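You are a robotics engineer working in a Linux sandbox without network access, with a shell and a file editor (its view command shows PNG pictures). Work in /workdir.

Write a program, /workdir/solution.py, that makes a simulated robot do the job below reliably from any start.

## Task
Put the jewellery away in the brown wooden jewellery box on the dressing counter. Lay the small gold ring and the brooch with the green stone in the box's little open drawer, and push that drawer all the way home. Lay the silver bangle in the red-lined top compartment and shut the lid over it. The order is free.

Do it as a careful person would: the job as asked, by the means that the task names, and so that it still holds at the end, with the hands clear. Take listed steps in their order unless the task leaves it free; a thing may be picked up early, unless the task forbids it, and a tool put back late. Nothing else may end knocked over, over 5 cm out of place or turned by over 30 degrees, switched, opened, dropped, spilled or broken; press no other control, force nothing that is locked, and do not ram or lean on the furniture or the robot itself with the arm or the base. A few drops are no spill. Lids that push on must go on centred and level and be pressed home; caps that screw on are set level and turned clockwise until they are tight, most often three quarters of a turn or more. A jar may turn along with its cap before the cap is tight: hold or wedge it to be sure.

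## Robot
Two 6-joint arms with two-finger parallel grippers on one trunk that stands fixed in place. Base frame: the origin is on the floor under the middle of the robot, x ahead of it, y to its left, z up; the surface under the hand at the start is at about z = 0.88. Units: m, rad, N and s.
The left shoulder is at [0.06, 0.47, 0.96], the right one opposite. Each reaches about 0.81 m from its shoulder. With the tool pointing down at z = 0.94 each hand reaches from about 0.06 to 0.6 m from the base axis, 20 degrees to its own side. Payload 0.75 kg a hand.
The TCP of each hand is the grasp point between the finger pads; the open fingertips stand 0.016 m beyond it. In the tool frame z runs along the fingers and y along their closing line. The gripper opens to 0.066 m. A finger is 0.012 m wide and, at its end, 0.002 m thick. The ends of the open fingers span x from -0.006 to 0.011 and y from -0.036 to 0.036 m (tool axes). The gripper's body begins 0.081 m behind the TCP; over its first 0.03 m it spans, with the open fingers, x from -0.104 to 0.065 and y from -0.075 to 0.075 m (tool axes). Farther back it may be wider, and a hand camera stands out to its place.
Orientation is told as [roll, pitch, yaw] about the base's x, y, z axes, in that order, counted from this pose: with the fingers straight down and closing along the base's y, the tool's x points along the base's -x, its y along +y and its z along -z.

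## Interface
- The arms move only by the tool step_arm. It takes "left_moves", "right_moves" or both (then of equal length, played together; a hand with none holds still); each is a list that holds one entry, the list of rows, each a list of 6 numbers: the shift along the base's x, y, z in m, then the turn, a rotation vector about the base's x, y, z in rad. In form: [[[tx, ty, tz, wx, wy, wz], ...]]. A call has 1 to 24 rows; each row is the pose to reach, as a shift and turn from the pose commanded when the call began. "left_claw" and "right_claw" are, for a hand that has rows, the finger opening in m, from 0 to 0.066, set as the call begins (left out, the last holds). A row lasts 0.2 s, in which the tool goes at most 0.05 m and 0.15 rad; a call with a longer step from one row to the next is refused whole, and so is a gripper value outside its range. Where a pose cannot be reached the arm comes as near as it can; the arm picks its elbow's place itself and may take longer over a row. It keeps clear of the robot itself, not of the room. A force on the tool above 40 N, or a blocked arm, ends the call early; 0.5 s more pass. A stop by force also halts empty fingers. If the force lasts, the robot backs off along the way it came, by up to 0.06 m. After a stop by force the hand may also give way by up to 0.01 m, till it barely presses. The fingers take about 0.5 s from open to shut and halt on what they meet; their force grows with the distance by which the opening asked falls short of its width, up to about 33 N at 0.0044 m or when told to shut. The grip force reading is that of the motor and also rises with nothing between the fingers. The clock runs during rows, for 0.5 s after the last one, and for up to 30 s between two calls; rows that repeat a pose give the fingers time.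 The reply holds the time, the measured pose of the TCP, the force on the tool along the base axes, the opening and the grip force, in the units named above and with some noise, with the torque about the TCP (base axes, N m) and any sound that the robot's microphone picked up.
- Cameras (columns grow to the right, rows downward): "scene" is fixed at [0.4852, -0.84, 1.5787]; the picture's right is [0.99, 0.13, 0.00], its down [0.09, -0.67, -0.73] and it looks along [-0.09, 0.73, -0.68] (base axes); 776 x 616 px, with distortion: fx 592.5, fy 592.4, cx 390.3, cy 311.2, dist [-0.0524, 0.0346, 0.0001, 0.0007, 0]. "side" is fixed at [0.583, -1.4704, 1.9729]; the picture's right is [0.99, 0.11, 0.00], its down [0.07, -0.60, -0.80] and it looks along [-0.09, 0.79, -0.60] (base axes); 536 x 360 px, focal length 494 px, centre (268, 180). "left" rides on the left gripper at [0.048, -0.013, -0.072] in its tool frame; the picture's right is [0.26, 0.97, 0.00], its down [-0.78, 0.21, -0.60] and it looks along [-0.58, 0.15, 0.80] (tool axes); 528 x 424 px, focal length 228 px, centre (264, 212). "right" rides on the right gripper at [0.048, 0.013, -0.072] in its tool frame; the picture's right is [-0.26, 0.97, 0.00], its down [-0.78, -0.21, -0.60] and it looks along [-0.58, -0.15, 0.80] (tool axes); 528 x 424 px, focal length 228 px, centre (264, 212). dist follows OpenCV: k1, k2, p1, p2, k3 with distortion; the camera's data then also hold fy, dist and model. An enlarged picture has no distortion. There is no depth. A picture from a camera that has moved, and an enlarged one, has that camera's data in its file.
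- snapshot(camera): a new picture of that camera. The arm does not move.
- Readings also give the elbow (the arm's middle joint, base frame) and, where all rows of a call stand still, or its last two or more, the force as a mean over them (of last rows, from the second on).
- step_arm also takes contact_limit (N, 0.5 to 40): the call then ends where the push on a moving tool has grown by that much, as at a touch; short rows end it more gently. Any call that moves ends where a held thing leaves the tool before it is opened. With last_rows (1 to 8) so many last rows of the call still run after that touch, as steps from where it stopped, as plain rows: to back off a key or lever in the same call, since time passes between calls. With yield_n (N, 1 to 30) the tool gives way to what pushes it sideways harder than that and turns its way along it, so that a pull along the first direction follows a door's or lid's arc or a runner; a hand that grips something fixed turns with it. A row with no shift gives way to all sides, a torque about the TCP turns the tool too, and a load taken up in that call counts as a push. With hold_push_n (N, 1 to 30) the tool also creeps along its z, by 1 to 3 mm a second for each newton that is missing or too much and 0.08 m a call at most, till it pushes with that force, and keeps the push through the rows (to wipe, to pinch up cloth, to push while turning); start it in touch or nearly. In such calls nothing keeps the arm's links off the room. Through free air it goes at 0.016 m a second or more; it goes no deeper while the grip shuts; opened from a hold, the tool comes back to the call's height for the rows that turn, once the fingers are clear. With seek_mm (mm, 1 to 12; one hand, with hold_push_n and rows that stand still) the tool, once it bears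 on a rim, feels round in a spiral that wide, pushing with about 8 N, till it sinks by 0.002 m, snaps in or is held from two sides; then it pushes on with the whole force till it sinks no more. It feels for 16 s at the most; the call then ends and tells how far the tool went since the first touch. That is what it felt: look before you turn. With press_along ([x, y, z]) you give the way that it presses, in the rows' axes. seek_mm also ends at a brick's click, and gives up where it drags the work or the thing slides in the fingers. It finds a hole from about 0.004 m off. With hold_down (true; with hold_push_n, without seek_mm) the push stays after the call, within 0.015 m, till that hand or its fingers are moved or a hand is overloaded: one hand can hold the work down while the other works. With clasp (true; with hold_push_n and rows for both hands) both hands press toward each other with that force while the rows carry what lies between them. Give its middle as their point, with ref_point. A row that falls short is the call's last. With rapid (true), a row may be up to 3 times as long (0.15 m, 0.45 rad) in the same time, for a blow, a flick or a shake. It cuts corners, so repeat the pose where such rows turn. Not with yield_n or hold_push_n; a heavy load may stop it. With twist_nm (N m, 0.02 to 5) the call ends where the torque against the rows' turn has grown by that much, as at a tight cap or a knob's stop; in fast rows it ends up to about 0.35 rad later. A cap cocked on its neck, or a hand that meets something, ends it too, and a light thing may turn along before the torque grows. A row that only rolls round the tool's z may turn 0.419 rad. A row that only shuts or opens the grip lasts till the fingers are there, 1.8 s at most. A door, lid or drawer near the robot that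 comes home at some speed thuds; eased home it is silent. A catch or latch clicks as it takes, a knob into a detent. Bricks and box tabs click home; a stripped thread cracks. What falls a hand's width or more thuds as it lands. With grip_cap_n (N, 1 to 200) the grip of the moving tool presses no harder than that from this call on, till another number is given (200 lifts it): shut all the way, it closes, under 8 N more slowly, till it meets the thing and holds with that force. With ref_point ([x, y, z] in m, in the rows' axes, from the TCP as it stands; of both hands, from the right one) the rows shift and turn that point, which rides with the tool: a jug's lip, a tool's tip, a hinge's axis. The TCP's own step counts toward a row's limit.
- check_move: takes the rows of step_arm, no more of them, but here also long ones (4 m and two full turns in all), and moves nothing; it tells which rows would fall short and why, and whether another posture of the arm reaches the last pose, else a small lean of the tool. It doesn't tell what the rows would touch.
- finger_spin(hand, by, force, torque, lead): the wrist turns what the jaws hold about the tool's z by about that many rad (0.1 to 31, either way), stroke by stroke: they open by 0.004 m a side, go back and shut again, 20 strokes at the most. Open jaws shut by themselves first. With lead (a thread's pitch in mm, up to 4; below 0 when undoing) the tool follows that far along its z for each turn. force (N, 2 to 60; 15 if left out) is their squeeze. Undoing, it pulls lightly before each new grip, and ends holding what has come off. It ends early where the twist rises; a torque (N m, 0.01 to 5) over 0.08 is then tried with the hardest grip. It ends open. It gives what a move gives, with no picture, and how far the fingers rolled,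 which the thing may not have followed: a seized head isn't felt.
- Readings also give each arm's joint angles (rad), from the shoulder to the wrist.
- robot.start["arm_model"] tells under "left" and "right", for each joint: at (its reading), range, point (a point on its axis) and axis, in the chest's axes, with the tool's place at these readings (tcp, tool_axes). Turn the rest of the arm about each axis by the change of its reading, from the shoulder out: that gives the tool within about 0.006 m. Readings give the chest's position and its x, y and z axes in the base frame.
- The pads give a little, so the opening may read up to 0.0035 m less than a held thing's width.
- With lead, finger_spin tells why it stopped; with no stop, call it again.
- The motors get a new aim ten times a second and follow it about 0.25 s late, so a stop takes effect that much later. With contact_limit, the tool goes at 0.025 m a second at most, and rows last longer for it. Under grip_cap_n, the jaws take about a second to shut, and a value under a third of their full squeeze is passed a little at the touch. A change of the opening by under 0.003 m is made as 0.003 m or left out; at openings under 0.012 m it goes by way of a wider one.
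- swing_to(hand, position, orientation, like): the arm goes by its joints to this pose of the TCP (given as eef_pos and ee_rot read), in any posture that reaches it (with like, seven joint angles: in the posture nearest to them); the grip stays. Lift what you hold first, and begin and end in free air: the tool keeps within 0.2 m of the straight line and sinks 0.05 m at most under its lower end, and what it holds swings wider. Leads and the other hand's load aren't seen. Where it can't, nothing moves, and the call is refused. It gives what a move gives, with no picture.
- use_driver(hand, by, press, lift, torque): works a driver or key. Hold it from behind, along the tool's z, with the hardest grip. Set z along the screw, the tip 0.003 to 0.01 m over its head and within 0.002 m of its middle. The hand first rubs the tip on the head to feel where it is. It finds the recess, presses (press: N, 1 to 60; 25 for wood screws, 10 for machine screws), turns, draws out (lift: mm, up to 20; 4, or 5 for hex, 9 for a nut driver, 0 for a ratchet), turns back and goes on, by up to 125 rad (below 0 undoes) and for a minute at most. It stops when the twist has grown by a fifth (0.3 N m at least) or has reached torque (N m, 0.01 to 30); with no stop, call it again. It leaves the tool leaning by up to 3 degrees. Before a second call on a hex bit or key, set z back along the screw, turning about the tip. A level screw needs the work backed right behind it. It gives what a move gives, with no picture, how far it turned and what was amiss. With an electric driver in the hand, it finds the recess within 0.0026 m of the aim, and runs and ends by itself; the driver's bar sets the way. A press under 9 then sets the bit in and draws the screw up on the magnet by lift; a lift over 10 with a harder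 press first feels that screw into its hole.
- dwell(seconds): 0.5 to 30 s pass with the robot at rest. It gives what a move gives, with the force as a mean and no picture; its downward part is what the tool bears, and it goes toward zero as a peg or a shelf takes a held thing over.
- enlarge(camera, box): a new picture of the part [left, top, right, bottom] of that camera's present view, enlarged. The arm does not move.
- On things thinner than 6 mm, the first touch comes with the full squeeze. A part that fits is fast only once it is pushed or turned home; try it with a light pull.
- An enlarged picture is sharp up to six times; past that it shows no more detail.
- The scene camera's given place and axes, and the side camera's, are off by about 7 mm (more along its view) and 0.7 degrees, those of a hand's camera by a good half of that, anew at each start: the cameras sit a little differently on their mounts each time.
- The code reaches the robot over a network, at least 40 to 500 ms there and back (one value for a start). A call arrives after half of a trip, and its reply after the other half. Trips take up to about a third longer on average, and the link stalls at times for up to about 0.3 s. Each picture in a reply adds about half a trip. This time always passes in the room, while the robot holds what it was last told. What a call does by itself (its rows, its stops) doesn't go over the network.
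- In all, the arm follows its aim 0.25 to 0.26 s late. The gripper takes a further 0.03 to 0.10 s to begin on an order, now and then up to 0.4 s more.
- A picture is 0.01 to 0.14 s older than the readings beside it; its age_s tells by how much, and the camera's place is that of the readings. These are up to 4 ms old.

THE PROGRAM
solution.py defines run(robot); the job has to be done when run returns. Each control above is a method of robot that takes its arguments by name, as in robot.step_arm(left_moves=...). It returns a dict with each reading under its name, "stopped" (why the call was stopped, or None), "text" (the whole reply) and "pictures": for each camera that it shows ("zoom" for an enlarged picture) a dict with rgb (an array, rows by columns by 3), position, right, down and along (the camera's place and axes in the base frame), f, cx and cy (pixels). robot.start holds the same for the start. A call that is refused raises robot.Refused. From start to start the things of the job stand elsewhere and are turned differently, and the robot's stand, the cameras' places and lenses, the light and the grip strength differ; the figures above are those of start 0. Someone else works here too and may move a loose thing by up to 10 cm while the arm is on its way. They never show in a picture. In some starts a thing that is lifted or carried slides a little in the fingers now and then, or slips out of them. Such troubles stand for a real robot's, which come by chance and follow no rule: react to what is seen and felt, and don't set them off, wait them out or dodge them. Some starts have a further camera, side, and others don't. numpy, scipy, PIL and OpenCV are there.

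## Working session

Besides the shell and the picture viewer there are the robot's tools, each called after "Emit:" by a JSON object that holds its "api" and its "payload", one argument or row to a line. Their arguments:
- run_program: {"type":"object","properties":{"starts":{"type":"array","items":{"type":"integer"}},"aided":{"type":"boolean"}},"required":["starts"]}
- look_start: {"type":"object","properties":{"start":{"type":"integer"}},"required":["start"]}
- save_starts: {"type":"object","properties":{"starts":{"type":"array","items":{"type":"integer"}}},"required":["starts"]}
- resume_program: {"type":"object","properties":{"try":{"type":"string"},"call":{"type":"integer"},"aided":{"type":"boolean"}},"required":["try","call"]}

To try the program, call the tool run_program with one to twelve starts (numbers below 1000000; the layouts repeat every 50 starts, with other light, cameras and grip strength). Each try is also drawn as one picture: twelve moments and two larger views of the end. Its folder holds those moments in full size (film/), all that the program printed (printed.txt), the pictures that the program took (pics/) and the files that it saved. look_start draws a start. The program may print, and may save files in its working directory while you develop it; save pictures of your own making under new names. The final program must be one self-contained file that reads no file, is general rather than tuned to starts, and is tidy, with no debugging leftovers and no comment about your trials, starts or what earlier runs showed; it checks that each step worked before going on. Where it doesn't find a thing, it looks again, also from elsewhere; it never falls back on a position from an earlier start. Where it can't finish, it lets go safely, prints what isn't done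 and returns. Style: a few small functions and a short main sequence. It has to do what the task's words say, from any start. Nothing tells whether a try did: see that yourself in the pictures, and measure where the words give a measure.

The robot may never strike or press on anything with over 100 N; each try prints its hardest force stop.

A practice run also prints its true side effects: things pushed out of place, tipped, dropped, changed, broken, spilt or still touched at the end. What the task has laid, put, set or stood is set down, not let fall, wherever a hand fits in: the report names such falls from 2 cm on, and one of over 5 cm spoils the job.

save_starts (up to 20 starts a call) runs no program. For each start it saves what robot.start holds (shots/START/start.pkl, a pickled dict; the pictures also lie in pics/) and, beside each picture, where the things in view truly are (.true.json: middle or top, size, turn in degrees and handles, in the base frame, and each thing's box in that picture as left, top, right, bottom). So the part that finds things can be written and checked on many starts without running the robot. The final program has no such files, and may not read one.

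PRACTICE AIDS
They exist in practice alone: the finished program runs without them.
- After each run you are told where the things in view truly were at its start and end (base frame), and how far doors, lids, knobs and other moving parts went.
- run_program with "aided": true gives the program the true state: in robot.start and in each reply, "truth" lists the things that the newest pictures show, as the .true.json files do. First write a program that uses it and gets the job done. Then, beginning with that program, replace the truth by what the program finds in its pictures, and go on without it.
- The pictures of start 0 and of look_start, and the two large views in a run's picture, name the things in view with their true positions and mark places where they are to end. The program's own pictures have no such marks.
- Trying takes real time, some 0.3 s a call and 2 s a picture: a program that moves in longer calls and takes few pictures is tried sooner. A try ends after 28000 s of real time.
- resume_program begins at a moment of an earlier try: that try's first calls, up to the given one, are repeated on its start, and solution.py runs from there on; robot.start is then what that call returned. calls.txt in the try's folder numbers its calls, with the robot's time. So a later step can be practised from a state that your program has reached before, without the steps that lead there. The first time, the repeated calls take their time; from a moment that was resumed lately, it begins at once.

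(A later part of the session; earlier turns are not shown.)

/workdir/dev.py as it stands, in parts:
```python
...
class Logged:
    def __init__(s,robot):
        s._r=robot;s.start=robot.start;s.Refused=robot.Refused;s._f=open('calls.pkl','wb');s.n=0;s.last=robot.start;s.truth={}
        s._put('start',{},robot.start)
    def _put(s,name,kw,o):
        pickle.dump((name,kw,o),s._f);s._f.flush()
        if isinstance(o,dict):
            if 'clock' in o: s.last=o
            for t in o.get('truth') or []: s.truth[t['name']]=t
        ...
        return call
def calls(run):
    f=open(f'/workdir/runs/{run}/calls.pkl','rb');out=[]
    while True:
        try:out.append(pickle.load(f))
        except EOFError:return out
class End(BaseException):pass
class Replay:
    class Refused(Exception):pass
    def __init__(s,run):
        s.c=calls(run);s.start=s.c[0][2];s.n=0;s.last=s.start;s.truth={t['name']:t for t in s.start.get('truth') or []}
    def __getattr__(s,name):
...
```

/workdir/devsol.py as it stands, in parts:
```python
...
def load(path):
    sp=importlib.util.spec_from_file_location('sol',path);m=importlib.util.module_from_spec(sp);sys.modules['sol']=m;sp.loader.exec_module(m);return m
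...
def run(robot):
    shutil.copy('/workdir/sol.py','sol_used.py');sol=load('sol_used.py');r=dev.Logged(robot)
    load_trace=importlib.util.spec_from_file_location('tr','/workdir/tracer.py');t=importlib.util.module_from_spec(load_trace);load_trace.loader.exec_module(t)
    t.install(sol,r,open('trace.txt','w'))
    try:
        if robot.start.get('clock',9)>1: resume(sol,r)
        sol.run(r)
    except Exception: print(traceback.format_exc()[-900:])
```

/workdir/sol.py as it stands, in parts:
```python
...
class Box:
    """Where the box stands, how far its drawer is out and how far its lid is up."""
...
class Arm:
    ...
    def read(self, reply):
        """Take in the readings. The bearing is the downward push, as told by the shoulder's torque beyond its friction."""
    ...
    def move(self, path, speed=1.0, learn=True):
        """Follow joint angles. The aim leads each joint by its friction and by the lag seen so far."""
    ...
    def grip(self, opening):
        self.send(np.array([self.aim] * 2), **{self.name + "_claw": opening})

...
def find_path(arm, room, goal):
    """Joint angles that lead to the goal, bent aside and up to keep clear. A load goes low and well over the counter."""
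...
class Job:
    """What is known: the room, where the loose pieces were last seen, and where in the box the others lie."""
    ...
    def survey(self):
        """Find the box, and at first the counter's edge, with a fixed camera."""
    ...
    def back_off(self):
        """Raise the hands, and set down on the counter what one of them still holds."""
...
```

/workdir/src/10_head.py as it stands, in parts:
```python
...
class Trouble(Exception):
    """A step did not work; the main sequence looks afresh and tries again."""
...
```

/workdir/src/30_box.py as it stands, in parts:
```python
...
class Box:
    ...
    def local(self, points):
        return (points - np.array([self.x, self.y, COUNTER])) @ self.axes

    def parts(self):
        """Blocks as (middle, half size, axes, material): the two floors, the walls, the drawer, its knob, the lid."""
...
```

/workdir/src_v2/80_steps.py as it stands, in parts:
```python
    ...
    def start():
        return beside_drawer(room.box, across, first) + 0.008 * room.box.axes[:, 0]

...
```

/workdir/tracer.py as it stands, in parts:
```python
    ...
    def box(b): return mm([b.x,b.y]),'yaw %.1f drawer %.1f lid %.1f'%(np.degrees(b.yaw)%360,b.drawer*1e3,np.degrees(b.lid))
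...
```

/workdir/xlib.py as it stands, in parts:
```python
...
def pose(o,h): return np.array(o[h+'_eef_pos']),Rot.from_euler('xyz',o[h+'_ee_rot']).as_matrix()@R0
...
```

View /workdir/runs/021_start39/film.png

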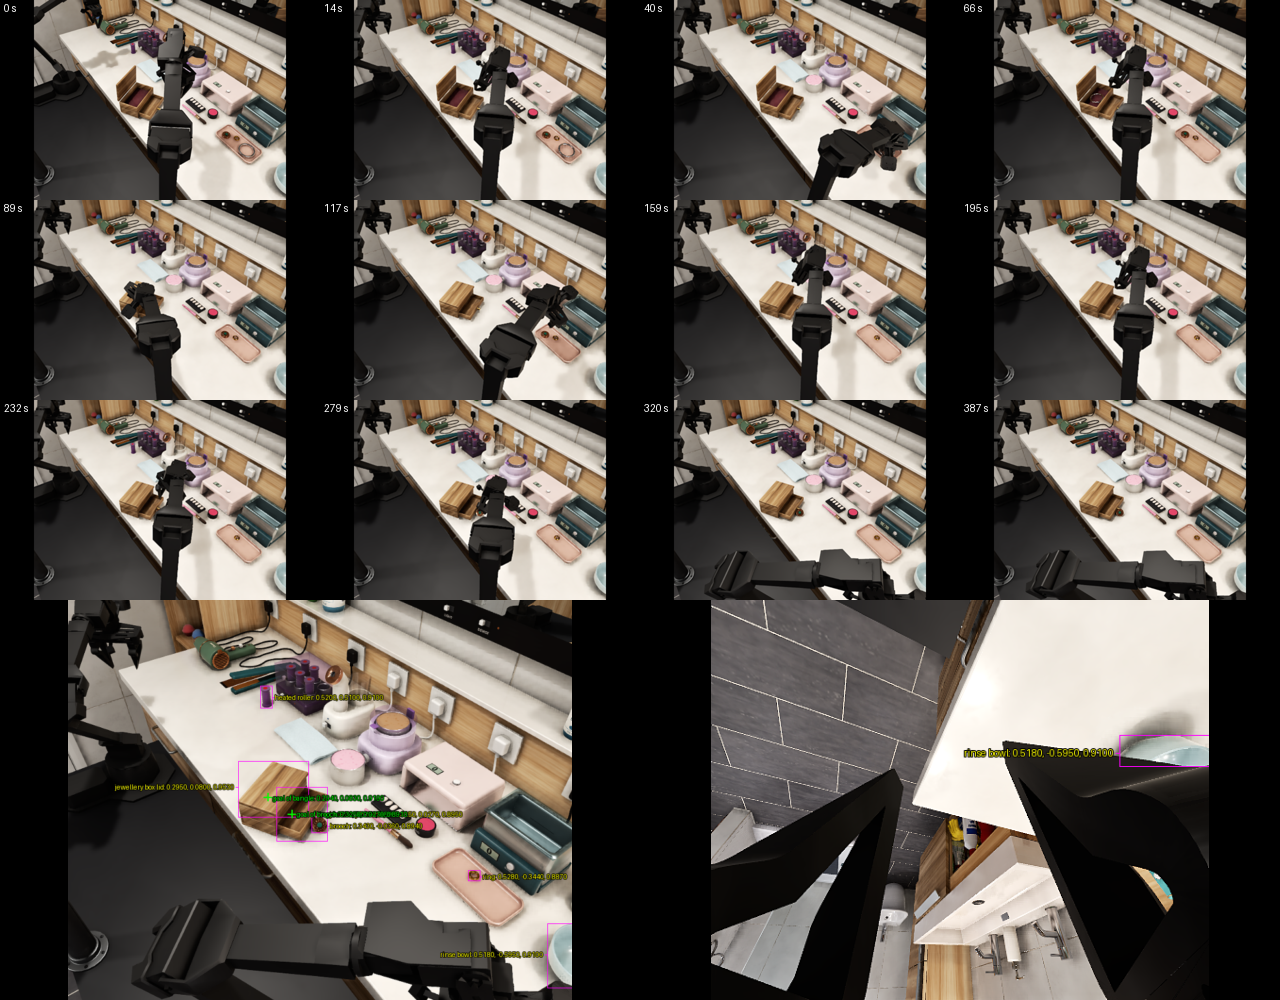

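```bash
cd /workdir; for f in $(grep -l "left the tool" runs/*/trace.txt); do echo "== $f"; n=$(grep -n "left the tool" $f | head -1 | cut -d: -f1); sed -n "$((n-1)),$((n+1))p" $f | cut -c1-130;  tail -n +$n $f | grep -m2 -E 'sight|cand' | cut -c1-150; done; grep -c . runs/*/trace.txt | wc -l; grep -h "let fall\|side effects" runs/020_start20/printed.txt runs/021_start39/printed.txt
```

```text
== runs/011_start1/trace.txt
123 181.9 LAY left [273.3 194.6 891. ] local [80. 20. 11.] (yaw -15 roll 0 pitch -7) askew 0
124 188.0 TROUBLE in send the left arm was stopped: stopped in row 14 (left hand): the held thing left the tool; the commanded pos
125 189.2     mv l 1 tip [ 290.    67.  1075.3] e [ 1.1 -2.4  9.2] F [ -9.  12. -11.] bear -15.7 bend 1.03
130 202.9   cand brooch [] T [287.  22. 883.]
130 202.9   cand ring [(0.09, [292, 16, 882])] T [ 581. -187.  887.]
== runs/011_start29/trace.txt
184 270.6 LAY right [254.   0. 880.] local [-38.7 153.8   0. ] (yaw 90 roll 0 pitch -8) askew 1
185 277.2 TROUBLE in send the right arm was stopped: stopped in row 24 (right hand): the held thing left the tool; the commanded p
186 278.7     mv r 1 tip [ 221.3  -37.8 1000.1] e [ 0.6  2.3 12.1] F [ 0.  0. -8.] bear -17.6 bend 1.07
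191 289.8   cand ring [(0.98, [173, -91, 882])] T [ 170. -101.  836.]
192 289.8   sight ring [-0.2 -0.2  0. ] [(0.94, [172, -91, 885])] T [ 170. -102.  836.] tilt 180 
== runs/012_start1/trace.txt
105 157.9 LAY right [375.  25. 880.] local [-66.5 152.5   0. ] (yaw -90 roll 0 pitch 15) askew 0
106 160.6 TROUBLE in send the right arm was stopped: stopped in row 8 (right hand): the held thing left the tool; the commanded po
107 162.1     mv r 1 tip [456.8 -41.6 963. ] e [ 3.   3.9 10.8] F [-3. -2. -9.] bear -15.7 bend 0.65
113 176.7   cand brooch [(1.0, [485, -83, 882]), (0.53, [580, -43, 882])] T [486. -79. 883.]
113 176.7   cand ring [(0.13, [485, -76, 882]), (0.08, [523, -52, 882])] T [ 569. -188.  887.]
== runs/012_start38/trace.txt
164 267.2 LAY right [348.1   0.1 957.5] local [ 0.   0.  77.5] (yaw 75 roll 0 pitch -22) askew 7
165 273.3 TROUBLE in send the right arm was stopped: stopped in row 23 (right hand): the held thing left the tool; the commanded p
166 274.6     mv r 1 tip [ 360.4   -6.8 1054.1] e [-0.7  1.6 10.3] F [ -9. -16.  -9.] bear -13.2 bend 0.76
172 288.6   cand ring [(0.87, [372, -38, 958]), (0.34, [385, -83, 882])] T [376. -31. 961.]
173 288.6   sight ring [-0.2  1.1  0. ] [(0.99, [372, -36, 960])] T [376. -31. 961.] tilt 0 
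== runs/019_start34/trace.txt
171 257.1 LAY right [323.7 126.3 891. ] local [ 75.1 -20.   11. ] (yaw -165 roll -15 pitch 22) askew 15
172 263.4 TROUBLE in send the right arm was stopped: stopped in row 23 (right hand): the held thing left the tool; the commanded p
174 265.6     mv r 1 tip [301.   44.7 981.7] e [-1.4  1.2 -2. ] F [ 0.  1. -8.] bear -15.7 bend 0.80
180 285.2   cand ring [(0.07, [350, 172, 958])] T [317.  25. 892.]
181 285.2   sight ring None [] T [317.  25. 892.] tilt 90 
== runs/020_start20/trace.txt
225 363.2 LAY left [329.6 159.9 891. ] local [ 75.6 -10.   11. ] (yaw 15 roll 0 pitch -15) askew 9
226 368.8 TROUBLE in send the left arm was stopped: stopped in row 15 (left hand): the held thing left the tool; the commanded pos
228 370.9     mv l 1 tip [326.2 162.4 994.1] e [-1.3  1.2  4.9] F [ 1. -1. -9.] bear -19.6 bend 1.51
236 398.7   cand ring [(0.5, [331, 155, 891])] T [342. 168. 894.]
237 398.7   sight ring [0.1 0.1 0. ] [(0.99, [331, 155, 894])] T [342. 168. 894.] tilt 180 
== runs/021_start39/trace.txt
 83 133.2 LAY right [319.   -8.2 891. ] local [ 76. -28.  11.] (yaw -60 roll 0 pitch 15) askew 7
 84 139.0 TROUBLE in send the right arm was stopped: stopped in row 18 (right hand): the held thing left the tool; the commanded p
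 86 141.1     mv r 1 tip [323.  -10.2 987.5] e [-0.2  1.  -1.2] F [-0.  2. -8.] bear -15.6 bend 0.84
 91 160.6   cand brooch [(0.42, [358, -49, 882]), (0.08, [284, -2, 891])] T [343. -36. 894.]
 91 160.6   cand ring [(0.29, [362, -53, 882]), (0.05, [280, -7, 891])] T [ 528. -344.  887.]
73
```

```bash
cd /workdir; cp -r src src_v7; python - <<'EOF'
s=open('dev.py').read()
s=s.replace("s._f=open('calls.pkl','wb');s.n=0","s._k=0;s._f=open('calls.pkl','wb');s.n=0")
s=s.replace("        pickle.dump((name,kw,o),s._f);s._f.flush()\n","        if s._f.tell()>30e6: s._k+=1;s._f=open('calls.pkl%d'%s._k,'wb')\n        pickle.dump((name,kw,o),s._f);s._f.flush()\n")
a=s.index('def calls(run)');b=s.index('class End')
s=s[:a]+'''def calls(run):
    import os
    out=[];k=0
    while os.path.exists(p:=f'/workdir/runs/{run}/calls.pkl{k or ""}'):
        f=open(p,'rb');k+=1
        while True:
            try:out.append(pickle.load(f))
            except EOFError:break
    return out
'''+s[b:]
open('dev.py','w').write(s)
EOF
cat > drops.py <<'EOF'
"""dev only: skip the bangle and release pieces near the drawer's rim, to practise the recovery"""
import numpy as np,pickle
def install(sol,r,out,most=3,patience=2,finish=False):
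    rng=np.random.default_rng(int(abs(r.start['right_eef_pos'][0]*1e4+r.start['left_eef_pos'][1]*7e4)));count={}
    def log(*a): print('%3d %5.1f'%(r.n,r.last['clock']),*a,file=out,flush=True)
    travel=sol.travel;goal={};choose=sol.choose_laying
    def choose2(arm,room,places):
        v=choose(arm,room,places);goal['drawer']=abs(v[0][2]-.891)<.002;return v
    def travel2(arm,room,q):
        if not(arm.load and goal.pop('drawer',0) and count.get(arm.load.kind,0)<most): return travel(arm,room,q)
        kind=arm.load.kind;count[kind]=count.get(kind,0)+1
        path=np.r_[[arm.q],sol.find_path(arm,room,q)];path=np.array([np.interp(np.linspace(0,len(path)-1,400),range(len(path)),k) for k in path.T]).T
        l=room.box.local(arm.pose(path)[0]);d=np.maximum(l[:,0]-.1085,np.abs(l[:,1])-.072)
        s=rng.uniform(-.7,1)*kind.radius;i=max(np.argmax(d<s),10)
        arm.move(path[:i][::-1][::8][::-1],.6,learn=False);arm.grip(kind.width+.006);log('DROP',kind.name,'%.0f'%(s*1e3),(l[i]*1e3).round())
        r.dwell(seconds=1);raise sol.Trouble('dropped')
    sol.travel=travel2;sol.choose_laying=choose2
    stow=sol.Job.stow
    def stow2(job,kind):
        if kind is sol.BANGLE: job.laid[kind]=np.array([0,0,.039]);return
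        return stow(job,kind)
    sol.Job.stow=stow2
    if not finish: sol.Job.shut_drawer=lambda job:None
    def landed(job):
        T=r.truth;b=T['jewellery box'];box=sol.Box(*b['centre'][:2],np.radians(b['yaw']-90))
        return [(k,(box.local(np.array(T[k]['centre']))*1e3).round().astype(int).tolist(),T[k].get('tilt')) for k in('ring','brooch') if k in T]
    def attempt(job,step):
        bad=0;first=True
        while bad<patience:
            try:
                if not first: job.back_off()
                if not first or not job.room: job.survey()
                if not first:
                    for o in(job,*job.arms): o.robot=None
                    pickle.dump(job,open('st_%03d.pkl'%r.n,'wb'))
                    for o in(job,*job.arms): o.robot=r
                first=False;step();log('STEP DONE',*landed(job));return True
            except (sol.Trouble,r.Refused) as t:
                first=False;bad=0 if str(t)=='dropped' else bad+1;log('STATE',str(t)[:40],*landed(job))
        return False
    sol.Job.attempt=attempt
EOF
sed "s|    t.install(sol,r,open('trace.txt','w'))|    out=open('trace.txt','w');t.install(sol,r,out);import drops;drops.install(sol,r,out)|" devsol.py > dropsol.py; cp dropsol.py solution.py; grep -n drops solution.py
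```

```text
23:    out=open('trace.txt','w');t.install(sol,r,out);import drops;drops.install(sol,r,out)
```

Emit:
{"api": "run_program", "payload": {
  "starts": [39,14,26,33,0,17,24,16],
  "aided": true
}}

```text
start 39: the program ran to its end; ended at 213 s after 124 calls; force stops 0; side effects: gold ring was dropped, not set down; brooch was dropped, not set down; ring was let fall 5 cm into its place; brooch was let fall 6 cm into its place; picture: runs/022_start39/film.png
truly, at the start (base frame, m): ring middle [0.525, -0.345, 0.887], turned 180.0 degrees; jewel box drawer top [0.325, 0.027, 0.891], turned 29.0 degrees; brooch middle [0.502, -0.307, 0.887], turned -160.0 degrees; jewellery box drawer middle [0.325, 0.026, 0.895], slid to 0.06 (shut 0.0, open 0.06); bangle middle [0.51, -0.41, 0.888], turned 180.0 degrees; jewel box top [0.294, 0.083, 0.919], turned 29.0 degrees; jewellery box lid middle [0.271, 0.125, 1.0], turned to 85.0 degrees (shut 0.0, open 85.0); gel brush middle [0.472, -0.13, 0.888], turned -178.0 degrees; heated roller middle [0.52, 0.51, 0.91], turned 180.0 degrees; nail gel pot middle [0.54, -0.185, 0.891], turned 180.0 degrees; nail tip card middle [0.518, -0.09, 0.885], turned -90.0 degrees; jewellery box middle [0.294, 0.083, 0.914], turned 29.0 degrees; heated roller set switch middle [0.574, 0.501, 0.9], slid to -0.0 (shut 0.0, open 0.012); nail lamp button middle [0.64, -0.17, 0.969], slid to -0.0 (shut 0.0, open 0.003); heated roller middle [0.623, 0.465, 0.95], turned 180.0 degrees; trinket dish middle [0.51, -0.365, 0.887], turned -90.0 degrees
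truly, at the end (base frame, m): ring middle [0.377, 0.037, 0.894], turned 52.0 degrees; jewel box drawer top [0.325, 0.027, 0.891], turned 29.0 degrees; brooch middle [0.313, 0.016, 0.894], turned -164.0 degrees; jewellery box drawer middle [0.325, 0.026, 0.895], slid to 0.06 (shut 0.0, open 0.06); bangle middle [0.518, -0.408, 0.888], turned 178.0 degrees; jewel box top [0.294, 0.083, 0.919], turned 29.0 degrees; jewellery box lid middle [0.295, 0.08, 0.953], turned to -0.0 degrees (shut 0.0, open 85.0); rinse bowl middle [0.518, -0.595, 0.91], turned 180.0 degrees; toothpaste pump pump middle [0.515, -0.777, 1.027], slid to -0.0 (shut 0.0, open 0.012); heated roller middle [0.52, 0.51, 0.91], turned 180.0 degrees; toothpaste pump middle [0.52, -0.78, 0.943], turned -120.0 degrees
truly, parts that move: jewellery box drawer slides from 0 (shut) to 60 (open) mm: 60 at the start, 60 to 60 on the way, 60 at the end; jewellery box lid turns from 0 (shut) to 85 (open) degrees: 85 at the start, -0 to 85 on the way, -0 at the end; heated roller set switch slides from 0 (shut) to 12 (open) mm: -0 at the start, -0 to -0 on the way, -0 at the end; nail lamp button slides from 0 (shut) to 3 (open) mm: -0 at the start, -0 to -0 on the way, -0 at the end; heated roller set lid turns from 0 (shut) to 95 (open) degrees: -0 at the start, -0 to -0 on the way, -0 at the end; straightener arm turns from 0 (shut) to 8 (open) degrees: -0 at the start, -0 to -0 on the way, -0 at the end; wax warmer dial turns from 0 (shut) to 120 (open) degrees: 0 at the start, 0 to 0 on the way, 0 at the end; wax warmer lid turns from 0 (shut) to 105 (open) degrees: -0 at the start, -0 to -0 on the way, -0 at the end
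The jewellery is put away.

start 14: the program ran to its end; ended at 147 s after 85 calls; force stops 0; side effects: brooch was dropped, not set down; brooch was let fall 5 cm into its place; picture: runs/022_start14/film.png
truly, at the start (base frame, m): ring middle [0.525, -0.295, 0.887], turned 180.0 degrees; jewel box drawer top [0.297, -0.049, 0.891], turned -61.0 degrees; brooch middle [0.502, -0.257, 0.887], turned -160.0 degrees; jewellery box drawer middle [0.297, -0.049, 0.895], slid to 0.06 (shut 0.0, open 0.06); bangle middle [0.51, -0.36, 0.888], turned -180.0 degrees; jewel box top [0.353, -0.017, 0.919], turned -60.0 degrees; jewellery box lid middle [0.395, 0.007, 1.0], turned to 85.0 degrees (shut 0.0, open 85.0); trinket dish middle [0.51, -0.315, 0.887], turned -90.0 degrees; heated roller middle [0.52, 0.56, 0.91], turned -180.0 degrees; ultrasonic start button middle [0.584, -0.335, 0.918], slid to -0.0 (shut 0.0, open 0.003); ultrasonic cleaner lid middle [0.656, -0.315, 0.993], turned to -0.0 degrees (shut 0.0, open 105.0); gel brush middle [0.472, -0.08, 0.888], turned -178.0 degrees; face cloth middle [0.514, 0.32, 0.886], its own corners [[0.561, 0.421, 0.883], [0.56, 0.42, 0.889], [0.552, 0.223, 0.889], [0.558, 0.222, 0.883]], 54% lying open; nail gel pot middle [0.54, -0.135, 0.891], turned 180.0 degrees; jewellery box middle [0.353, -0.017, 0.914], turned -60.0 degrees; heated roller middle [0.623, 0.463, 0.95], turned 180.0 degrees
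truly, at the end (base frame, m): ring middle [0.528, -0.298, 0.887], turned 179.0 degrees; jewel box drawer top [0.297, -0.048, 0.891], turned -60.0 degrees; brooch middle [0.259, -0.198, 0.883], turned 126.0 degrees; jewellery box drawer middle [0.297, -0.049, 0.895], slid to 0.0598 (shut 0.0, open 0.06); bangle middle [0.512, -0.363, 0.888], turned 179.0 degrees; jewel box top [0.353, -0.017, 0.919], turned -60.0 degrees; jewellery box lid middle [0.35, -0.018, 0.953], turned to -0.0 degrees (shut 0.0, open 85.0); rinse bowl middle [0.518, -0.545, 0.91], turned -180.0 degrees; heated roller middle [0.52, 0.56, 0.91], turned -180.0 degrees
truly, parts that move: jewellery box drawer slides from 0 (shut) to 60 (open) mm: 60 at the start, 59.8 to 60 on the way, 59.8 at the end; jewellery box lid turns from 0 (shut) to 85 (open) degrees: 85 at the start, -0 to 85 on the way, -0 at the end; ultrasonic start button slides from 0 (shut) to 3 (open) mm: -0 at the start, -0 to -0 on the way, -0 at the end; ultrasonic cleaner lid turns from 0 (shut) to 105 (open) degrees: -0 at the start, -0 to -0 on the way, -0 at the end; heated roller set switch slides from 0 (shut) to 12 (open) mm: -0 at the start, -0 to -0 on the way, -0 at the end; facial steamer switch slides from 0 (shut) to 12 (open) mm: 0 at the start, 0 to 0 on the way, 0 at the end; heated roller set lid turns from 0 (shut) to 95 (open) degrees: -0 at the start, -0 to -0 on the way, -0 at the end; nail lamp button slides from 0 (shut) to 3 (open) mm: -0 at the start, -0 to -0 on the way, -0 at the end
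Not done: lay the brooch in the drawer; lay the ring in the drawer; shut the drawer.

start 26: the program ran to its end; ended at 576 s after 381 calls; force stops 0; side effects: none; picture: runs/022_start26/film.png
truly, at the start (base frame, m): ring middle [0.525, -0.345, 0.887], turned 180.0 degrees; jewel box drawer top [0.26, -0.058, 0.891], turned -80.0 degrees; brooch middle [0.502, -0.307, 0.887], turned -160.0 degrees; jewellery box drawer middle [0.259, -0.058, 0.895], slid to 0.06 (shut 0.0, open 0.06); bangle middle [0.51, -0.41, 0.888], turned -180.0 degrees; jewel box top [0.323, -0.047, 0.919], turned -80.0 degrees; jewellery box lid middle [0.37, -0.039, 1.0], turned to 85.0 degrees (shut 0.0, open 85.0); heated roller middle [0.52, 0.51, 0.91], turned -180.0 degrees; trinket dish middle [0.51, -0.365, 0.887], turned -90.0 degrees; jewellery box middle [0.323, -0.047, 0.914], turned -80.0 degrees; gel brush middle [0.472, -0.13, 0.888], turned -178.0 degrees; heated roller set switch middle [0.574, 0.501, 0.9], slid to -0.0 (shut 0.0, open 0.012); heated roller middle [0.623, 0.465, 0.95], turned 180.0 degrees; heated roller middle [0.623, 0.517, 0.95], turned 180.0 degrees; heated roller middle [0.623, 0.413, 0.95], turned 180.0 degrees; nail gel pot middle [0.54, -0.185, 0.891], turned 180.0 degrees
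truly, at the end (base frame, m): ring middle [0.245, -0.077, 0.894], turned -52.0 degrees; jewel box drawer top [0.258, -0.054, 0.891], turned -81.0 degrees; brooch middle [0.239, -0.028, 0.894], turned 120.0 degrees; jewellery box drawer middle [0.257, -0.054, 0.895], slid to 0.06 (shut 0.0, open 0.06); bangle middle [0.516, -0.408, 0.888], turned 179.0 degrees; jewel box top [0.321, -0.044, 0.919], turned -81.0 degrees; jewellery box lid middle [0.318, -0.044, 0.953], turned to -0.0 degrees (shut 0.0, open 85.0); toothpaste pump pump middle [0.515, -0.777, 1.027], slid to -0.0 (shut 0.0, open 0.012); rinse bowl middle [0.518, -0.595, 0.91], turned -180.0 degrees; heated roller middle [0.52, 0.51, 0.91], turned -180.0 degrees; toothpaste pump middle [0.52, -0.78, 0.943], turned -120.0 degrees
truly, parts that move: jewellery box drawer slides from 0 (shut) to 60 (open) mm: 60 at the start, 60 to 60 on the way, 60 at the end; jewellery box lid turns from 0 (shut) to 85 (open) degrees: 85 at the start, -0 to 85 on the way, -0 at the end; heated roller set switch slides from 0 (shut) to 12 (open) mm: -0 at the start, -0 to -0 on the way, -0 at the end; heated roller set lid turns from 0 (shut) to 95 (open) degrees: -0 at the start, -0 to -0 on the way, -0 at the end; straightener arm turns from 0 (shut) to 8 (open) degrees: -0 at the start, -0 to -0 on the way, -0 at the end; toothpaste pump pump slides from 0 (shut) to 12 (open) mm: -0 at the start, -0 to -0 on the way, -0 at the end; wax warmer dial turns from 0 (shut) to 120 (open) degrees: 0 at the start, 0 to 0 on the way, 0 at the end; nail lamp button slides from 0 (shut) to 3 (open) mm: -0 at the start, -0 to -0 on the way, -0 at the end
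The jewellery is put away.

start 33: the program ran to its end; ended at 285 s after 172 calls; force stops 0; side effects: brooch was let fall 4 cm into its place; picture: runs/022_start33/film.png
truly, at the start (base frame, m): ring middle [0.525, -0.345, 0.887], turned 180.0 degrees; jewel box drawer top [0.264, 0.03, 0.892], turned -27.0 degrees; brooch middle [0.502, -0.307, 0.887], turned -160.0 degrees; jewellery box drawer middle [0.263, 0.03, 0.895], slid to 0.06 (shut 0.0, open 0.06); bangle middle [0.51, -0.41, 0.888], turned 180.0 degrees; jewel box top [0.293, 0.087, 0.919], turned -27.0 degrees; jewellery box lid middle [0.315, 0.129, 1.0], turned to 85.0 degrees (shut 0.0, open 85.0); jewellery box middle [0.293, 0.087, 0.914], turned -27.0 degrees; wax pot middle [0.515, 0.08, 0.908], turned -90.0 degrees; gel brush middle [0.472, -0.13, 0.888], turned -178.0 degrees; wax warmer dial middle [0.572, 0.08, 0.91], turned to 0.0 degrees (shut 0.0, open 120.0); nail gel pot middle [0.54, -0.185, 0.891], turned 180.0 degrees; nail tip card middle [0.518, -0.09, 0.885], turned -90.0 degrees; face cloth middle [0.515, 0.27, 0.886], its own corners [[0.562, 0.371, 0.883], [0.56, 0.369, 0.889], [0.553, 0.173, 0.889], [0.558, 0.172, 0.883]], 54% lying open; trinket dish middle [0.51, -0.365, 0.887], turned -90.0 degrees; wax warmer lid middle [0.662, 0.08, 1.004], turned to -0.0 degrees (shut 0.0, open 105.0)
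truly, at the end (base frame, m): ring middle [0.525, -0.345, 0.887], turned 180.0 degrees; jewel box drawer top [0.264, 0.03, 0.891], turned -27.0 degrees; brooch middle [0.313, -0.024, 0.915], turned -153.0 degrees; jewellery box drawer middle [0.263, 0.03, 0.895], slid to 0.06 (shut 0.0, open 0.06); bangle middle [0.51, -0.41, 0.888], turned 180.0 degrees; jewel box top [0.293, 0.087, 0.919], turned -27.0 degrees; jewellery box lid middle [0.292, 0.084, 0.953], turned to -0.0 degrees (shut 0.0, open 85.0); rinse bowl middle [0.518, -0.595, 0.91], turned 180.0 degrees; heated roller middle [0.52, 0.51, 0.91], turned 180.0 degrees; toothpaste pump middle [0.52, -0.78, 0.943], turned -120.0 degrees
truly, parts that move: jewellery box drawer slides from 0 (shut) to 60 (open) mm: 60 at the start, 60 to 60 on the way, 60 at the end; jewellery box lid turns from 0 (shut) to 85 (open) degrees: 85 at the start, -0 to 85 on the way, -0 at the end; wax warmer dial turns from 0 (shut) to 120 (open) degrees: 0 at the start, 0 to 0 on the way, 0 at the end; wax warmer lid turns from 0 (shut) to 105 (open) degrees: -0 at the start, -0 to -0 on the way, -0 at the end; facial steamer switch slides from 0 (shut) to 12 (open) mm: 0 at the start, 0 to 0 on the way, 0 at the end; make-up unit top drawer slides from 0 (shut) to 420 (open) mm: 0 at the start, 0 to 0 on the way, 0 at the end; straightener arm turns from 0 (shut) to 8 (open) degrees: -0 at the start, -0 to -0 on the way, -0 at the end; hair dryer filter grille turns from 0 (shut) to 110 (open) degrees: -0 at the start, -0 to -0 on the way, -0 at the end
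Not done: lay the brooch in the drawer; lay the ring in the drawer; shut the drawer.

start 0: the program ran to its end; ended at 174 s after 106 calls; force stops 0; side effects: brooch was let fall 5 cm into its place; picture: runs/022_start0/film.png
truly, at the start (base frame, m): ring middle [0.575, -0.395, 0.887], turned 180.0 degrees; jewel box drawer top [0.35, -0.015, 0.891], turned -46.0 degrees; brooch middle [0.552, -0.357, 0.887], turned -160.0 degrees; jewellery box drawer middle [0.35, -0.015, 0.895], slid to 0.06 (shut 0.0, open 0.06); bangle middle [0.56, -0.46, 0.888], turned 180.0 degrees; jewel box top [0.396, 0.03, 0.919], turned -46.0 degrees; jewellery box lid middle [0.43, 0.063, 1.0], turned to 85.0 degrees (shut 0.0, open 85.0); gel brush middle [0.522, -0.18, 0.888], turned -178.0 degrees; heated roller middle [0.57, 0.46, 0.91], turned 180.0 degrees; jewellery box middle [0.396, 0.03, 0.914], turned -46.0 degrees; nail tip card middle [0.568, -0.14, 0.885], turned -90.0 degrees; nail gel pot middle [0.59, -0.235, 0.891], turned 180.0 degrees; heated roller set switch middle [0.624, 0.451, 0.9], slid to -0.0 (shut 0.0, open 0.012); straightener arm middle [0.635, 0.59, 0.926], turned to -0.0 degrees (shut 0.0, open 8.0); heated roller middle [0.673, 0.467, 0.95], turned 180.0 degrees; heated roller middle [0.673, 0.415, 0.95], turned 180.0 degrees
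truly, at the end (base frame, m): ring middle [0.575, -0.395, 0.887], turned 180.0 degrees; jewel box drawer top [0.35, -0.015, 0.891], turned -46.0 degrees; brooch middle [0.37, -0.083, 0.915], turned -155.0 degrees; jewellery box drawer middle [0.35, -0.015, 0.895], slid to 0.06 (shut 0.0, open 0.06); bangle middle [0.56, -0.46, 0.888], turned 180.0 degrees; jewel box top [0.396, 0.03, 0.919], turned -46.0 degrees; jewellery box lid middle [0.394, 0.028, 0.953], turned to -0.0 degrees (shut 0.0, open 85.0)
truly, parts that move: jewellery box drawer slides from 0 (shut) to 60 (open) mm: 60 at the start, 60 to 60 on the way, 60 at the end; jewellery box lid turns from 0 (shut) to 85 (open) degrees: 85 at the start, -0 to 85 on the way, -0 at the end; heated roller set switch slides from 0 (shut) to 12 (open) mm: -0 at the start, -0 to -0 on the way, -0 at the end; straightener arm turns from 0 (shut) to 8 (open) degrees: -0 at the start, -0 to -0 on the way, -0 at the end; heated roller set lid turns from 0 (shut) to 95 (open) degrees: -0 at the start, -0 to -0 on the way, -0 at the end; wax warmer dial turns from 0 (shut) to 120 (open) degrees: 0 at the start, 0 to 0 on the way, 0 at the end; wax warmer lid turns from 0 (shut) to 105 (open) degrees: -0 at the start, -0 to -0 on the way, -0 at the end; facial steamer switch slides from 0 (shut) to 12 (open) mm: 0 at the start, 0 to 0 on the way, 0 at the end
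Not done: lay the brooch in the drawer; lay the ring in the drawer; shut the drawer.

start 17: the program ran to its end; ended at 209 s after 117 calls; force stops 0; side effects: brooch was dropped, not set down; brooch was let fall 5 cm into its place; picture: runs/022_start17/film.png
truly, at the start (base frame, m): ring middle [0.525, -0.395, 0.887], turned 180.0 degrees; jewel box drawer top [0.289, 0.025, 0.891], turned 16.0 degrees; brooch middle [0.502, -0.357, 0.887], turned -160.0 degrees; jewellery box drawer middle [0.29, 0.025, 0.895], slid to 0.06 (shut 0.0, open 0.06); bangle middle [0.51, -0.46, 0.888], turned 180.0 degrees; jewel box top [0.272, 0.087, 0.919], turned 16.0 degrees; jewellery box lid middle [0.259, 0.133, 1.0], turned to 85.0 degrees (shut 0.0, open 85.0); jewellery box middle [0.272, 0.087, 0.914], turned 16.0 degrees; gel brush middle [0.472, -0.18, 0.888], turned -178.0 degrees; wax pot middle [0.515, 0.03, 0.908], turned -90.0 degrees; nail tip card middle [0.518, -0.14, 0.885], turned -90.0 degrees; nail gel pot middle [0.54, -0.235, 0.891], turned 180.0 degrees; wax warmer dial middle [0.572, 0.03, 0.91], turned to 0.0 degrees (shut 0.0, open 120.0); face cloth middle [0.515, 0.22, 0.886], its own corners [[0.562, 0.321, 0.883], [0.56, 0.319, 0.889], [0.553, 0.123, 0.889], [0.558, 0.122, 0.883]], 54% lying open; facial steamer switch middle [0.576, 0.216, 0.915], slid to 0.0 (shut 0.0, open 0.012); wax warmer lid middle [0.662, 0.03, 1.004], turned to -0.0 degrees (shut 0.0, open 105.0)
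truly, at the end (base frame, m): ring middle [0.528, -0.399, 0.887], turned 179.0 degrees; jewel box drawer top [0.289, 0.026, 0.891], turned 16.0 degrees; brooch middle [0.294, 0.016, 0.894], turned -172.0 degrees; jewellery box drawer middle [0.289, 0.025, 0.895], slid to 0.0592 (shut 0.0, open 0.06); bangle middle [0.512, -0.464, 0.888], turned 179.0 degrees; jewel box top [0.272, 0.087, 0.919], turned 16.0 degrees; jewellery box lid middle [0.273, 0.084, 0.953], turned to -0.0 degrees (shut 0.0, open 85.0); ultrasonic start button middle [0.583, -0.435, 0.918], slid to -0.0 (shut 0.0, open 0.003); ultrasonic cleaner lid middle [0.655, -0.415, 0.993], turned to -0.0 degrees (shut 0.0, open 105.0); trinket dish middle [0.513, -0.419, 0.887], turned -91.0 degrees; ultrasonic cleaner middle [0.65, -0.415, 0.935], turned -90.0 degrees; nail gel pot middle [0.54, -0.235, 0.891], turned 180.0 degrees; nail lamp button middle [0.64, -0.22, 0.969], slid to -0.0 (shut 0.0, open 0.003); gel brush middle [0.472, -0.18, 0.888], turned -178.0 degrees; flosser tank middle [0.679, -0.605, 0.989], turned 180.0 degrees; rinse bowl middle [0.518, -0.645, 0.91], turned 180.0 degrees
truly, parts that move: jewellery box drawer slides from 0 (shut) to 60 (open) mm: 60 at the start, 59.2 to 60 on the way, 59.2 at the end; jewellery box lid turns from 0 (shut) to 85 (open) degrees: 85 at the start, -0 to 85 on the way, -0 at the end; wax warmer dial turns from 0 (shut) to 120 (open) degrees: 0 at the start, 0 to 0 on the way, 0 at the end; facial steamer switch slides from 0 (shut) to 12 (open) mm: 0 at the start, 0 to 0 on the way, 0 at the end; wax warmer lid turns from 0 (shut) to 105 (open) degrees: -0 at the start, -0 to -0 on the way, -0 at the end; hair dryer filter grille turns from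 0 (shut) to 110 (open) degrees: -0 at the start, -0 to -0 on the way, -0 at the end; make-up unit top drawer slides from 0 (shut) to 420 (open) mm: 0 at the start, 0 to 0 on the way, 0 at the end; straightener arm turns from 0 (shut) to 8 (open) degrees: -0 at the start, -0 to -0 on the way, -0 at the end
                  ~~~~~~~~~~~^^^^^^^^^^^^^^^^^^^^^^^^^^^^^^^^^^^^^^^^^^^^^^^^^^^^^^^^^^^^^^^^^^^^^^^^^^^^^^^^^^^^^^^^^
  File "/workdir/runs/022_start17/sol_used.py", line 1000, in choose_grip
    laying = np.array([rate_laying(arm, room, kind, places) for arm in arms])
                       ~~~~~~~~~~~^^^^^^^^^^^^^^^^^^^^^^^^^
  File "/workdir/runs/022_start17/sol_used.py", line 959, in rate_laying
    return (rate_holds(arm, room, kind, places, TURNS, RELEASE).min((0, 2))[:, :, :, None] + ASKEW[..., None]).min((1, 2))
            ~~~~~~~~~~~~~~~~~~~~~~~~~~~~~~~~~~~~~~~~~~~~~~~~~~~~~~~^^^^^^^^
    return umr_minimum(a, axis, None, out, keepdims, initial, where)
ValueError: zero-size array to reduction operation minimum which has no identity

start 24: the program ran to its end; ended at 370 s after 212 calls; force stops 0; side effects: brooch was let fall 3 cm into its place; picture: runs/022_start24/film.png
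truly, at the start (base frame, m): ring middle [0.525, -0.395, 0.887], turned 180.0 degrees; jewel box drawer top [0.327, 0.033, 0.891], turned 57.0 degrees; brooch middle [0.502, -0.357, 0.887], turned -160.0 degrees; jewellery box drawer middle [0.327, 0.033, 0.895], slid to 0.06 (shut 0.0, open 0.06); bangle middle [0.51, -0.46, 0.888], turned -180.0 degrees; jewel box top [0.273, 0.068, 0.919], turned 57.0 degrees; jewellery box lid middle [0.233, 0.094, 1.0], turned to 85.0 degrees (shut 0.0, open 85.0); heated roller middle [0.52, 0.46, 0.91], turned -180.0 degrees; gel brush middle [0.472, -0.18, 0.888], turned -178.0 degrees; nail gel pot middle [0.54, -0.235, 0.891], turned 180.0 degrees; nail tip card middle [0.518, -0.14, 0.885], turned -90.0 degrees; heated roller middle [0.623, 0.467, 0.95], turned 180.0 degrees; straightener arm middle [0.585, 0.59, 0.926], turned to -0.0 degrees (shut 0.0, open 8.0); heated roller middle [0.623, 0.415, 0.95], turned 180.0 degrees; jewellery box middle [0.273, 0.068, 0.914], turned 57.0 degrees; heated roller middle [0.623, 0.363, 0.95], turned 180.0 degrees
truly, at the end (base frame, m): ring middle [0.53, -0.398, 0.887], turned 179.0 degrees; jewel box drawer top [0.327, 0.033, 0.891], turned 57.0 degrees; brooch middle [0.401, -0.048, 0.897], turned -63.0 degrees; jewellery box drawer middle [0.327, 0.033, 0.895], slid to 0.06 (shut 0.0, open 0.06); bangle middle [0.513, -0.463, 0.888], turned 178.0 degrees; jewel box top [0.273, 0.068, 0.919], turned 57.0 degrees; jewellery box lid middle [0.276, 0.066, 0.953], turned to -0.0 degrees (shut 0.0, open 85.0); rinse bowl middle [0.518, -0.645, 0.91], turned -180.0 degrees; toothpaste pump pump middle [0.515, -0.827, 1.027], slid to -0.0 (shut 0.0, open 0.012); hair dryer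 filter grille middle [0.51, 0.762, 0.924], turned to -0.0 degrees (shut 0.0, open 110.0); heated roller middle [0.52, 0.46, 0.91], turned -180.0 degrees; trinket dish middle [0.514, -0.418, 0.887], turned -92.0 degrees
truly, parts that move: jewellery box drawer slides from 0 (shut) to 60 (open) mm: 60 at the start, 60 to 60 on the way, 60 at the end; jewellery box lid turns from 0 (shut) to 85 (open) degrees: 85 at the start, -0 to 85 on the way, -0 at the end; straightener arm turns from 0 (shut) to 8 (open) degrees: -0 at the start, -0 to -0 on the way, -0 at the end; heated roller set lid turns from 0 (shut) to 95 (open) degrees: -0 at the start, -0 to -0 on the way, -0 at the end; hair dryer filter grille turns from 0 (shut) to 110 (open) degrees: -0 at the start, -0 to -0 on the way, -0 at the end; wax warmer dial turns from 0 (shut) to 120 (open) degrees: 0 at the start, 0 to 0 on the way, 0 at the end; wax warmer lid turns from 0 (shut) to 105 (open) degrees: -0 at the start, -0 to -0 on the way, -0 at the end; facial steamer switch slides from 0 (shut) to 12 (open) mm: 0 at the start, 0 to 0 on the way, 0 at the end
Not done: lay the brooch in the drawer; lay the ring in the drawer; shut the drawer.

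start 16: the program ran to its end; ended at 715 s after 466 calls; force stops 0; side effects: none; picture: runs/022_start16/film.png
truly, at the start (base frame, m): ring middle [0.525, -0.345, 0.887], turned 180.0 degrees; jewel box drawer top [0.328, 0.008, 0.891], turned 176.0 degrees; brooch middle [0.502, -0.307, 0.887], turned -160.0 degrees; jewellery box drawer middle [0.328, 0.008, 0.895], slid to 0.06 (shut 0.0, open 0.06); bangle middle [0.51, -0.41, 0.888], turned -180.0 degrees; jewel box top [0.323, -0.056, 0.919], turned 176.0 degrees; jewellery box lid middle [0.319, -0.104, 1.0], turned to 85.0 degrees (shut 0.0, open 85.0); jewellery box middle [0.323, -0.056, 0.914], turned 176.0 degrees; heated roller middle [0.52, 0.51, 0.91], turned -180.0 degrees; gel brush middle [0.472, -0.13, 0.888], turned -178.0 degrees; nail gel pot middle [0.54, -0.185, 0.891], turned 180.0 degrees; heated roller set switch middle [0.574, 0.501, 0.9], slid to -0.0 (shut 0.0, open 0.012); trinket dish middle [0.51, -0.365, 0.887], turned -90.0 degrees; heated roller middle [0.623, 0.465, 0.95], turned 180.0 degrees; heated roller middle [0.623, 0.517, 0.95], turned 180.0 degrees; nail tip card middle [0.518, -0.09, 0.885], turned -90.0 degrees
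truly, at the end (base frame, m): ring middle [0.311, 0.022, 0.894], turned -133.0 degrees; jewel box drawer top [0.33, 0.007, 0.891], turned 176.0 degrees; brooch middle [0.358, 0.017, 0.894], turned -117.0 degrees; jewellery box drawer middle [0.33, 0.007, 0.895], slid to 0.06 (shut 0.0, open 0.06); bangle middle [0.517, -0.409, 0.888], turned 179.0 degrees; jewel box top [0.325, -0.057, 0.919], turned 176.0 degrees; jewellery box lid middle [0.325, -0.054, 0.953], turned to -0.0 degrees (shut 0.0, open 85.0); toothpaste pump pump middle [0.515, -0.777, 1.027], slid to -0.0 (shut 0.0, open 0.012); rinse bowl middle [0.518, -0.595, 0.91], turned -180.0 degrees; heated roller middle [0.52, 0.51, 0.91], turned -180.0 degrees; toothpaste pump middle [0.52, -0.78, 0.943], turned -120.0 degrees
truly, parts that move: jewellery box drawer slides from 0 (shut) to 60 (open) mm: 60 at the start, 60 to 60 on the way, 60 at the end; jewellery box lid turns from 0 (shut) to 85 (open) degrees: 85 at the start, -0 to 85 on the way, -0 at the end; heated roller set switch slides from 0 (shut) to 12 (open) mm: -0 at the start, -0 to -0 on the way, -0 at the end; heated roller set lid turns from 0 (shut) to 95 (open) degrees: -0 at the start, -0 to -0 on the way, -0 at the end; straightener arm turns from 0 (shut) to 8 (open) degrees: -0 at the start, -0 to -0 on the way, -0 at the end; toothpaste pump pump slides from 0 (shut) to 12 (open) mm: -0 at the start, -0 to -0 on the way, -0 at the end; wax warmer dial turns from 0 (shut) to 120 (open) degrees: 0 at the start, 0 to 0 on the way, 0 at the end; wax warmer lid turns from 0 (shut) to 105 (open) degrees: -0 at the start, -0 to -0 on the way, -0 at the end
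The jewellery is put away.
```

```bash
cd /workdir; for f in runs/022_*/trace.txt; do echo "== $f"; grep -E 'DROP|STATE|STEP DONE' $f | grep -v "DONE.*DONE" | sed -E "s/\('ring', \[[0-9-]+, [0-9-]+, 7\], 0\)//; s/\('brooch', \[[0-9-]+, [0-9-]+, 7\], 0\)//" | grep -E 'DROP|\(' | cut -c1-130; done
```

```text
== runs/022_start0/trace.txt
 46  84.5 DROP brooch -11 [95. 60. 86.]
 47  86.0 STATE dropped  ('brooch', [95, 62, 35], 0)
 81 129.4 STATE the fingers met nothing  ('brooch', [95, 62, 35], 0)
105 169.5 STATE the fingers met nothing  ('brooch', [95, 62, 35], 0)
106 174.3 STEP DONE  ('brooch', [97, 63, 35], 0)
== runs/022_start14/trace.txt
 43  71.7 DROP brooch 2 [109.  73.  66.]
 44  73.3 STATE dropped  ('brooch', [172, 110, 3], 180)
 70 113.9 STATE the brooch is not where it was  ('brooch', [172, 110, 3], 180)
 84 141.7 STATE the brooch is not where it was  ('brooch', [172, 110, 3], 180)
 85 147.3 STEP DONE  ('brooch', [172, 110, 3], 180)
== runs/022_start16/trace.txt
 80 136.5 DROP brooch -7 [  3.   2. 111.]
 81 138.2 STATE dropped  ('brooch', [6, 6, 81], 0)
127 208.2 DROP brooch 4 [  7.   6. 115.]
128 209.9 STATE dropped  ('brooch', [9, 9, 81], 0)
174 279.7 DROP brooch 16 [ 10.   9. 114.]
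175 281.4 STATE dropped  ('brooch', [11, 10, 81], 0)
237 367.8 STEP DONE  ('brooch', [76, -28, 14], 0)
294 457.0 DROP ring 8 [ -0.  -3. 110.]
295 458.7 STATE dropped ('ring', [4, -3, 81], 0) ('brooch', [76, -28, 14], 0)
350 540.7 DROP ring -5 [  5.  -3. 112.]
351 542.4 STATE dropped ('ring', [5, -5, 81], 0) ('brooch', [76, -28, 14], 0)
403 622.4 DROP ring 12 [  7.  -4. 113.]
404 624.1 STATE dropped ('ring', [7, -4, 81], 0) ('brooch', [76, -28, 14], 0)
465 706.8 STEP DONE ('ring', [78, 19, 14], 0) ('brooch', [76, -28, 14], 0)
465 706.8 STEP DONE ('ring', [78, 19, 14], 0) ('brooch', [76, -28, 14], 0)
466 714.7 STEP DONE ('ring', [78, 19, 14], 0) ('brooch', [76, -28, 14], 0)
== runs/022_start17/trace.txt
 47  97.3 DROP brooch 5 [113.  34.  69.]
 48  99.0 STATE dropped  ('brooch', [162, 33, 3], 180)
 85 154.3 DROP brooch -9 [100. -16.  73.]
 86 156.0 STATE dropped  ('brooch', [74, 2, 14], 0)
113 200.3 STEP DONE  ('brooch', [74, 2, 14], 0)
== runs/022_start24/trace.txt
 42  84.2 DROP brooch -2 [106. -25.  65.]
 43  85.9 STATE dropped  ('brooch', [136, -45, 3], 180)
 81 142.0 DROP brooch 10 [118. -15.  70.]
 82 143.7 STATE dropped  ('brooch', [171, -28, 17], 90)
153 265.4 STATE the brooch is not to be seen  ('brooch', [171, -28, 17], 90)
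211 366.4 STATE the brooch is not to be seen  ('brooch', [171, -28, 17], 90)
212 369.4 STEP DONE  ('brooch', [171, -28, 17], 90)
== runs/022_start26/trace.txt
 44  76.7 DROP brooch -9 [ 27.  62. 113.]
 45  78.2 STATE dropped  ('brooch', [26, 63, 81], 0)
 90 139.4 DROP brooch -12 [ 25.  57. 112.]
 91 141.0 STATE dropped  ('brooch', [28, 61, 81], 0)
136 202.2 DROP brooch -7 [ 22.  58. 114.]
137 203.8 STATE dropped  ('brooch', [21, 63, 81], 0)
192 275.9 STEP DONE  ('brooch', [77, -29, 14], 0)
215 311.2 DROP ring 12 [ 18.  83. 101.]
216 312.8 STATE dropped ('ring', [55, 157, 3], 0) ('brooch', [77, -29, 14], 0)
258 374.7 DROP ring -2 [ 41.  70. 110.]
259 376.3 STATE dropped ('ring', [41, 72, 81], 0) ('brooch', [77, -29, 14], 0)
315 468.1 DROP ring 4 [ 41.  67. 114.]
316 469.6 STATE dropped ('ring', [41, 68, 81], 0) ('brooch', [77, -28, 14], 0)
379 564.5 STEP DONE ('ring', [80, 21, 14], 0) ('brooch', [78, -29, 14], 0)
379 564.5 STEP DONE ('ring', [80, 21, 14], 0) ('brooch', [78, -29, 14], 0)
381 576.0 STEP DONE ('ring', [80, 21, 14], 0) ('brooch', [78, -29, 14], 0)
== runs/022_start33/trace.txt
 47  90.3 DROP brooch -10 [96. 61. 75.]
 48  91.9 STATE dropped  ('brooch', [90, 68, 35], 0)
115 195.0 STATE the brooch is not to be seen  ('brooch', [90, 68, 35], 0)
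171 282.1 STATE the brooch is not to be seen  ('brooch', [90, 68, 35], 0)
172 284.8 STEP DONE  ('brooch', [90, 68, 35], 0)
== runs/022_start39/trace.txt
 45  84.2 DROP brooch -10 [ 98. -18.  73.]
 46  85.9 STATE dropped  ('brooch', [68, -16, 14], 180)
 73 125.7 STEP DONE  ('brooch', [68, -16, 14], 180)
 95 158.9 DROP ring -8 [99. 37. 68.]
 96 160.5 STATE dropped ('ring', [80, 50, 14], 180) ('brooch', [68, -16, 14], 180)
123 205.1 STEP DONE ('ring', [80, 50, 14], 180) ('brooch', [68, -16, 14], 180)
123 205.1 STEP DONE ('ring', [80, 50, 14], 180) ('brooch', [68, -16, 14], 180)
124 212.7 STEP DONE ('ring', [80, 50, 14], 180) ('brooch', [68, -16, 14], 180)
```

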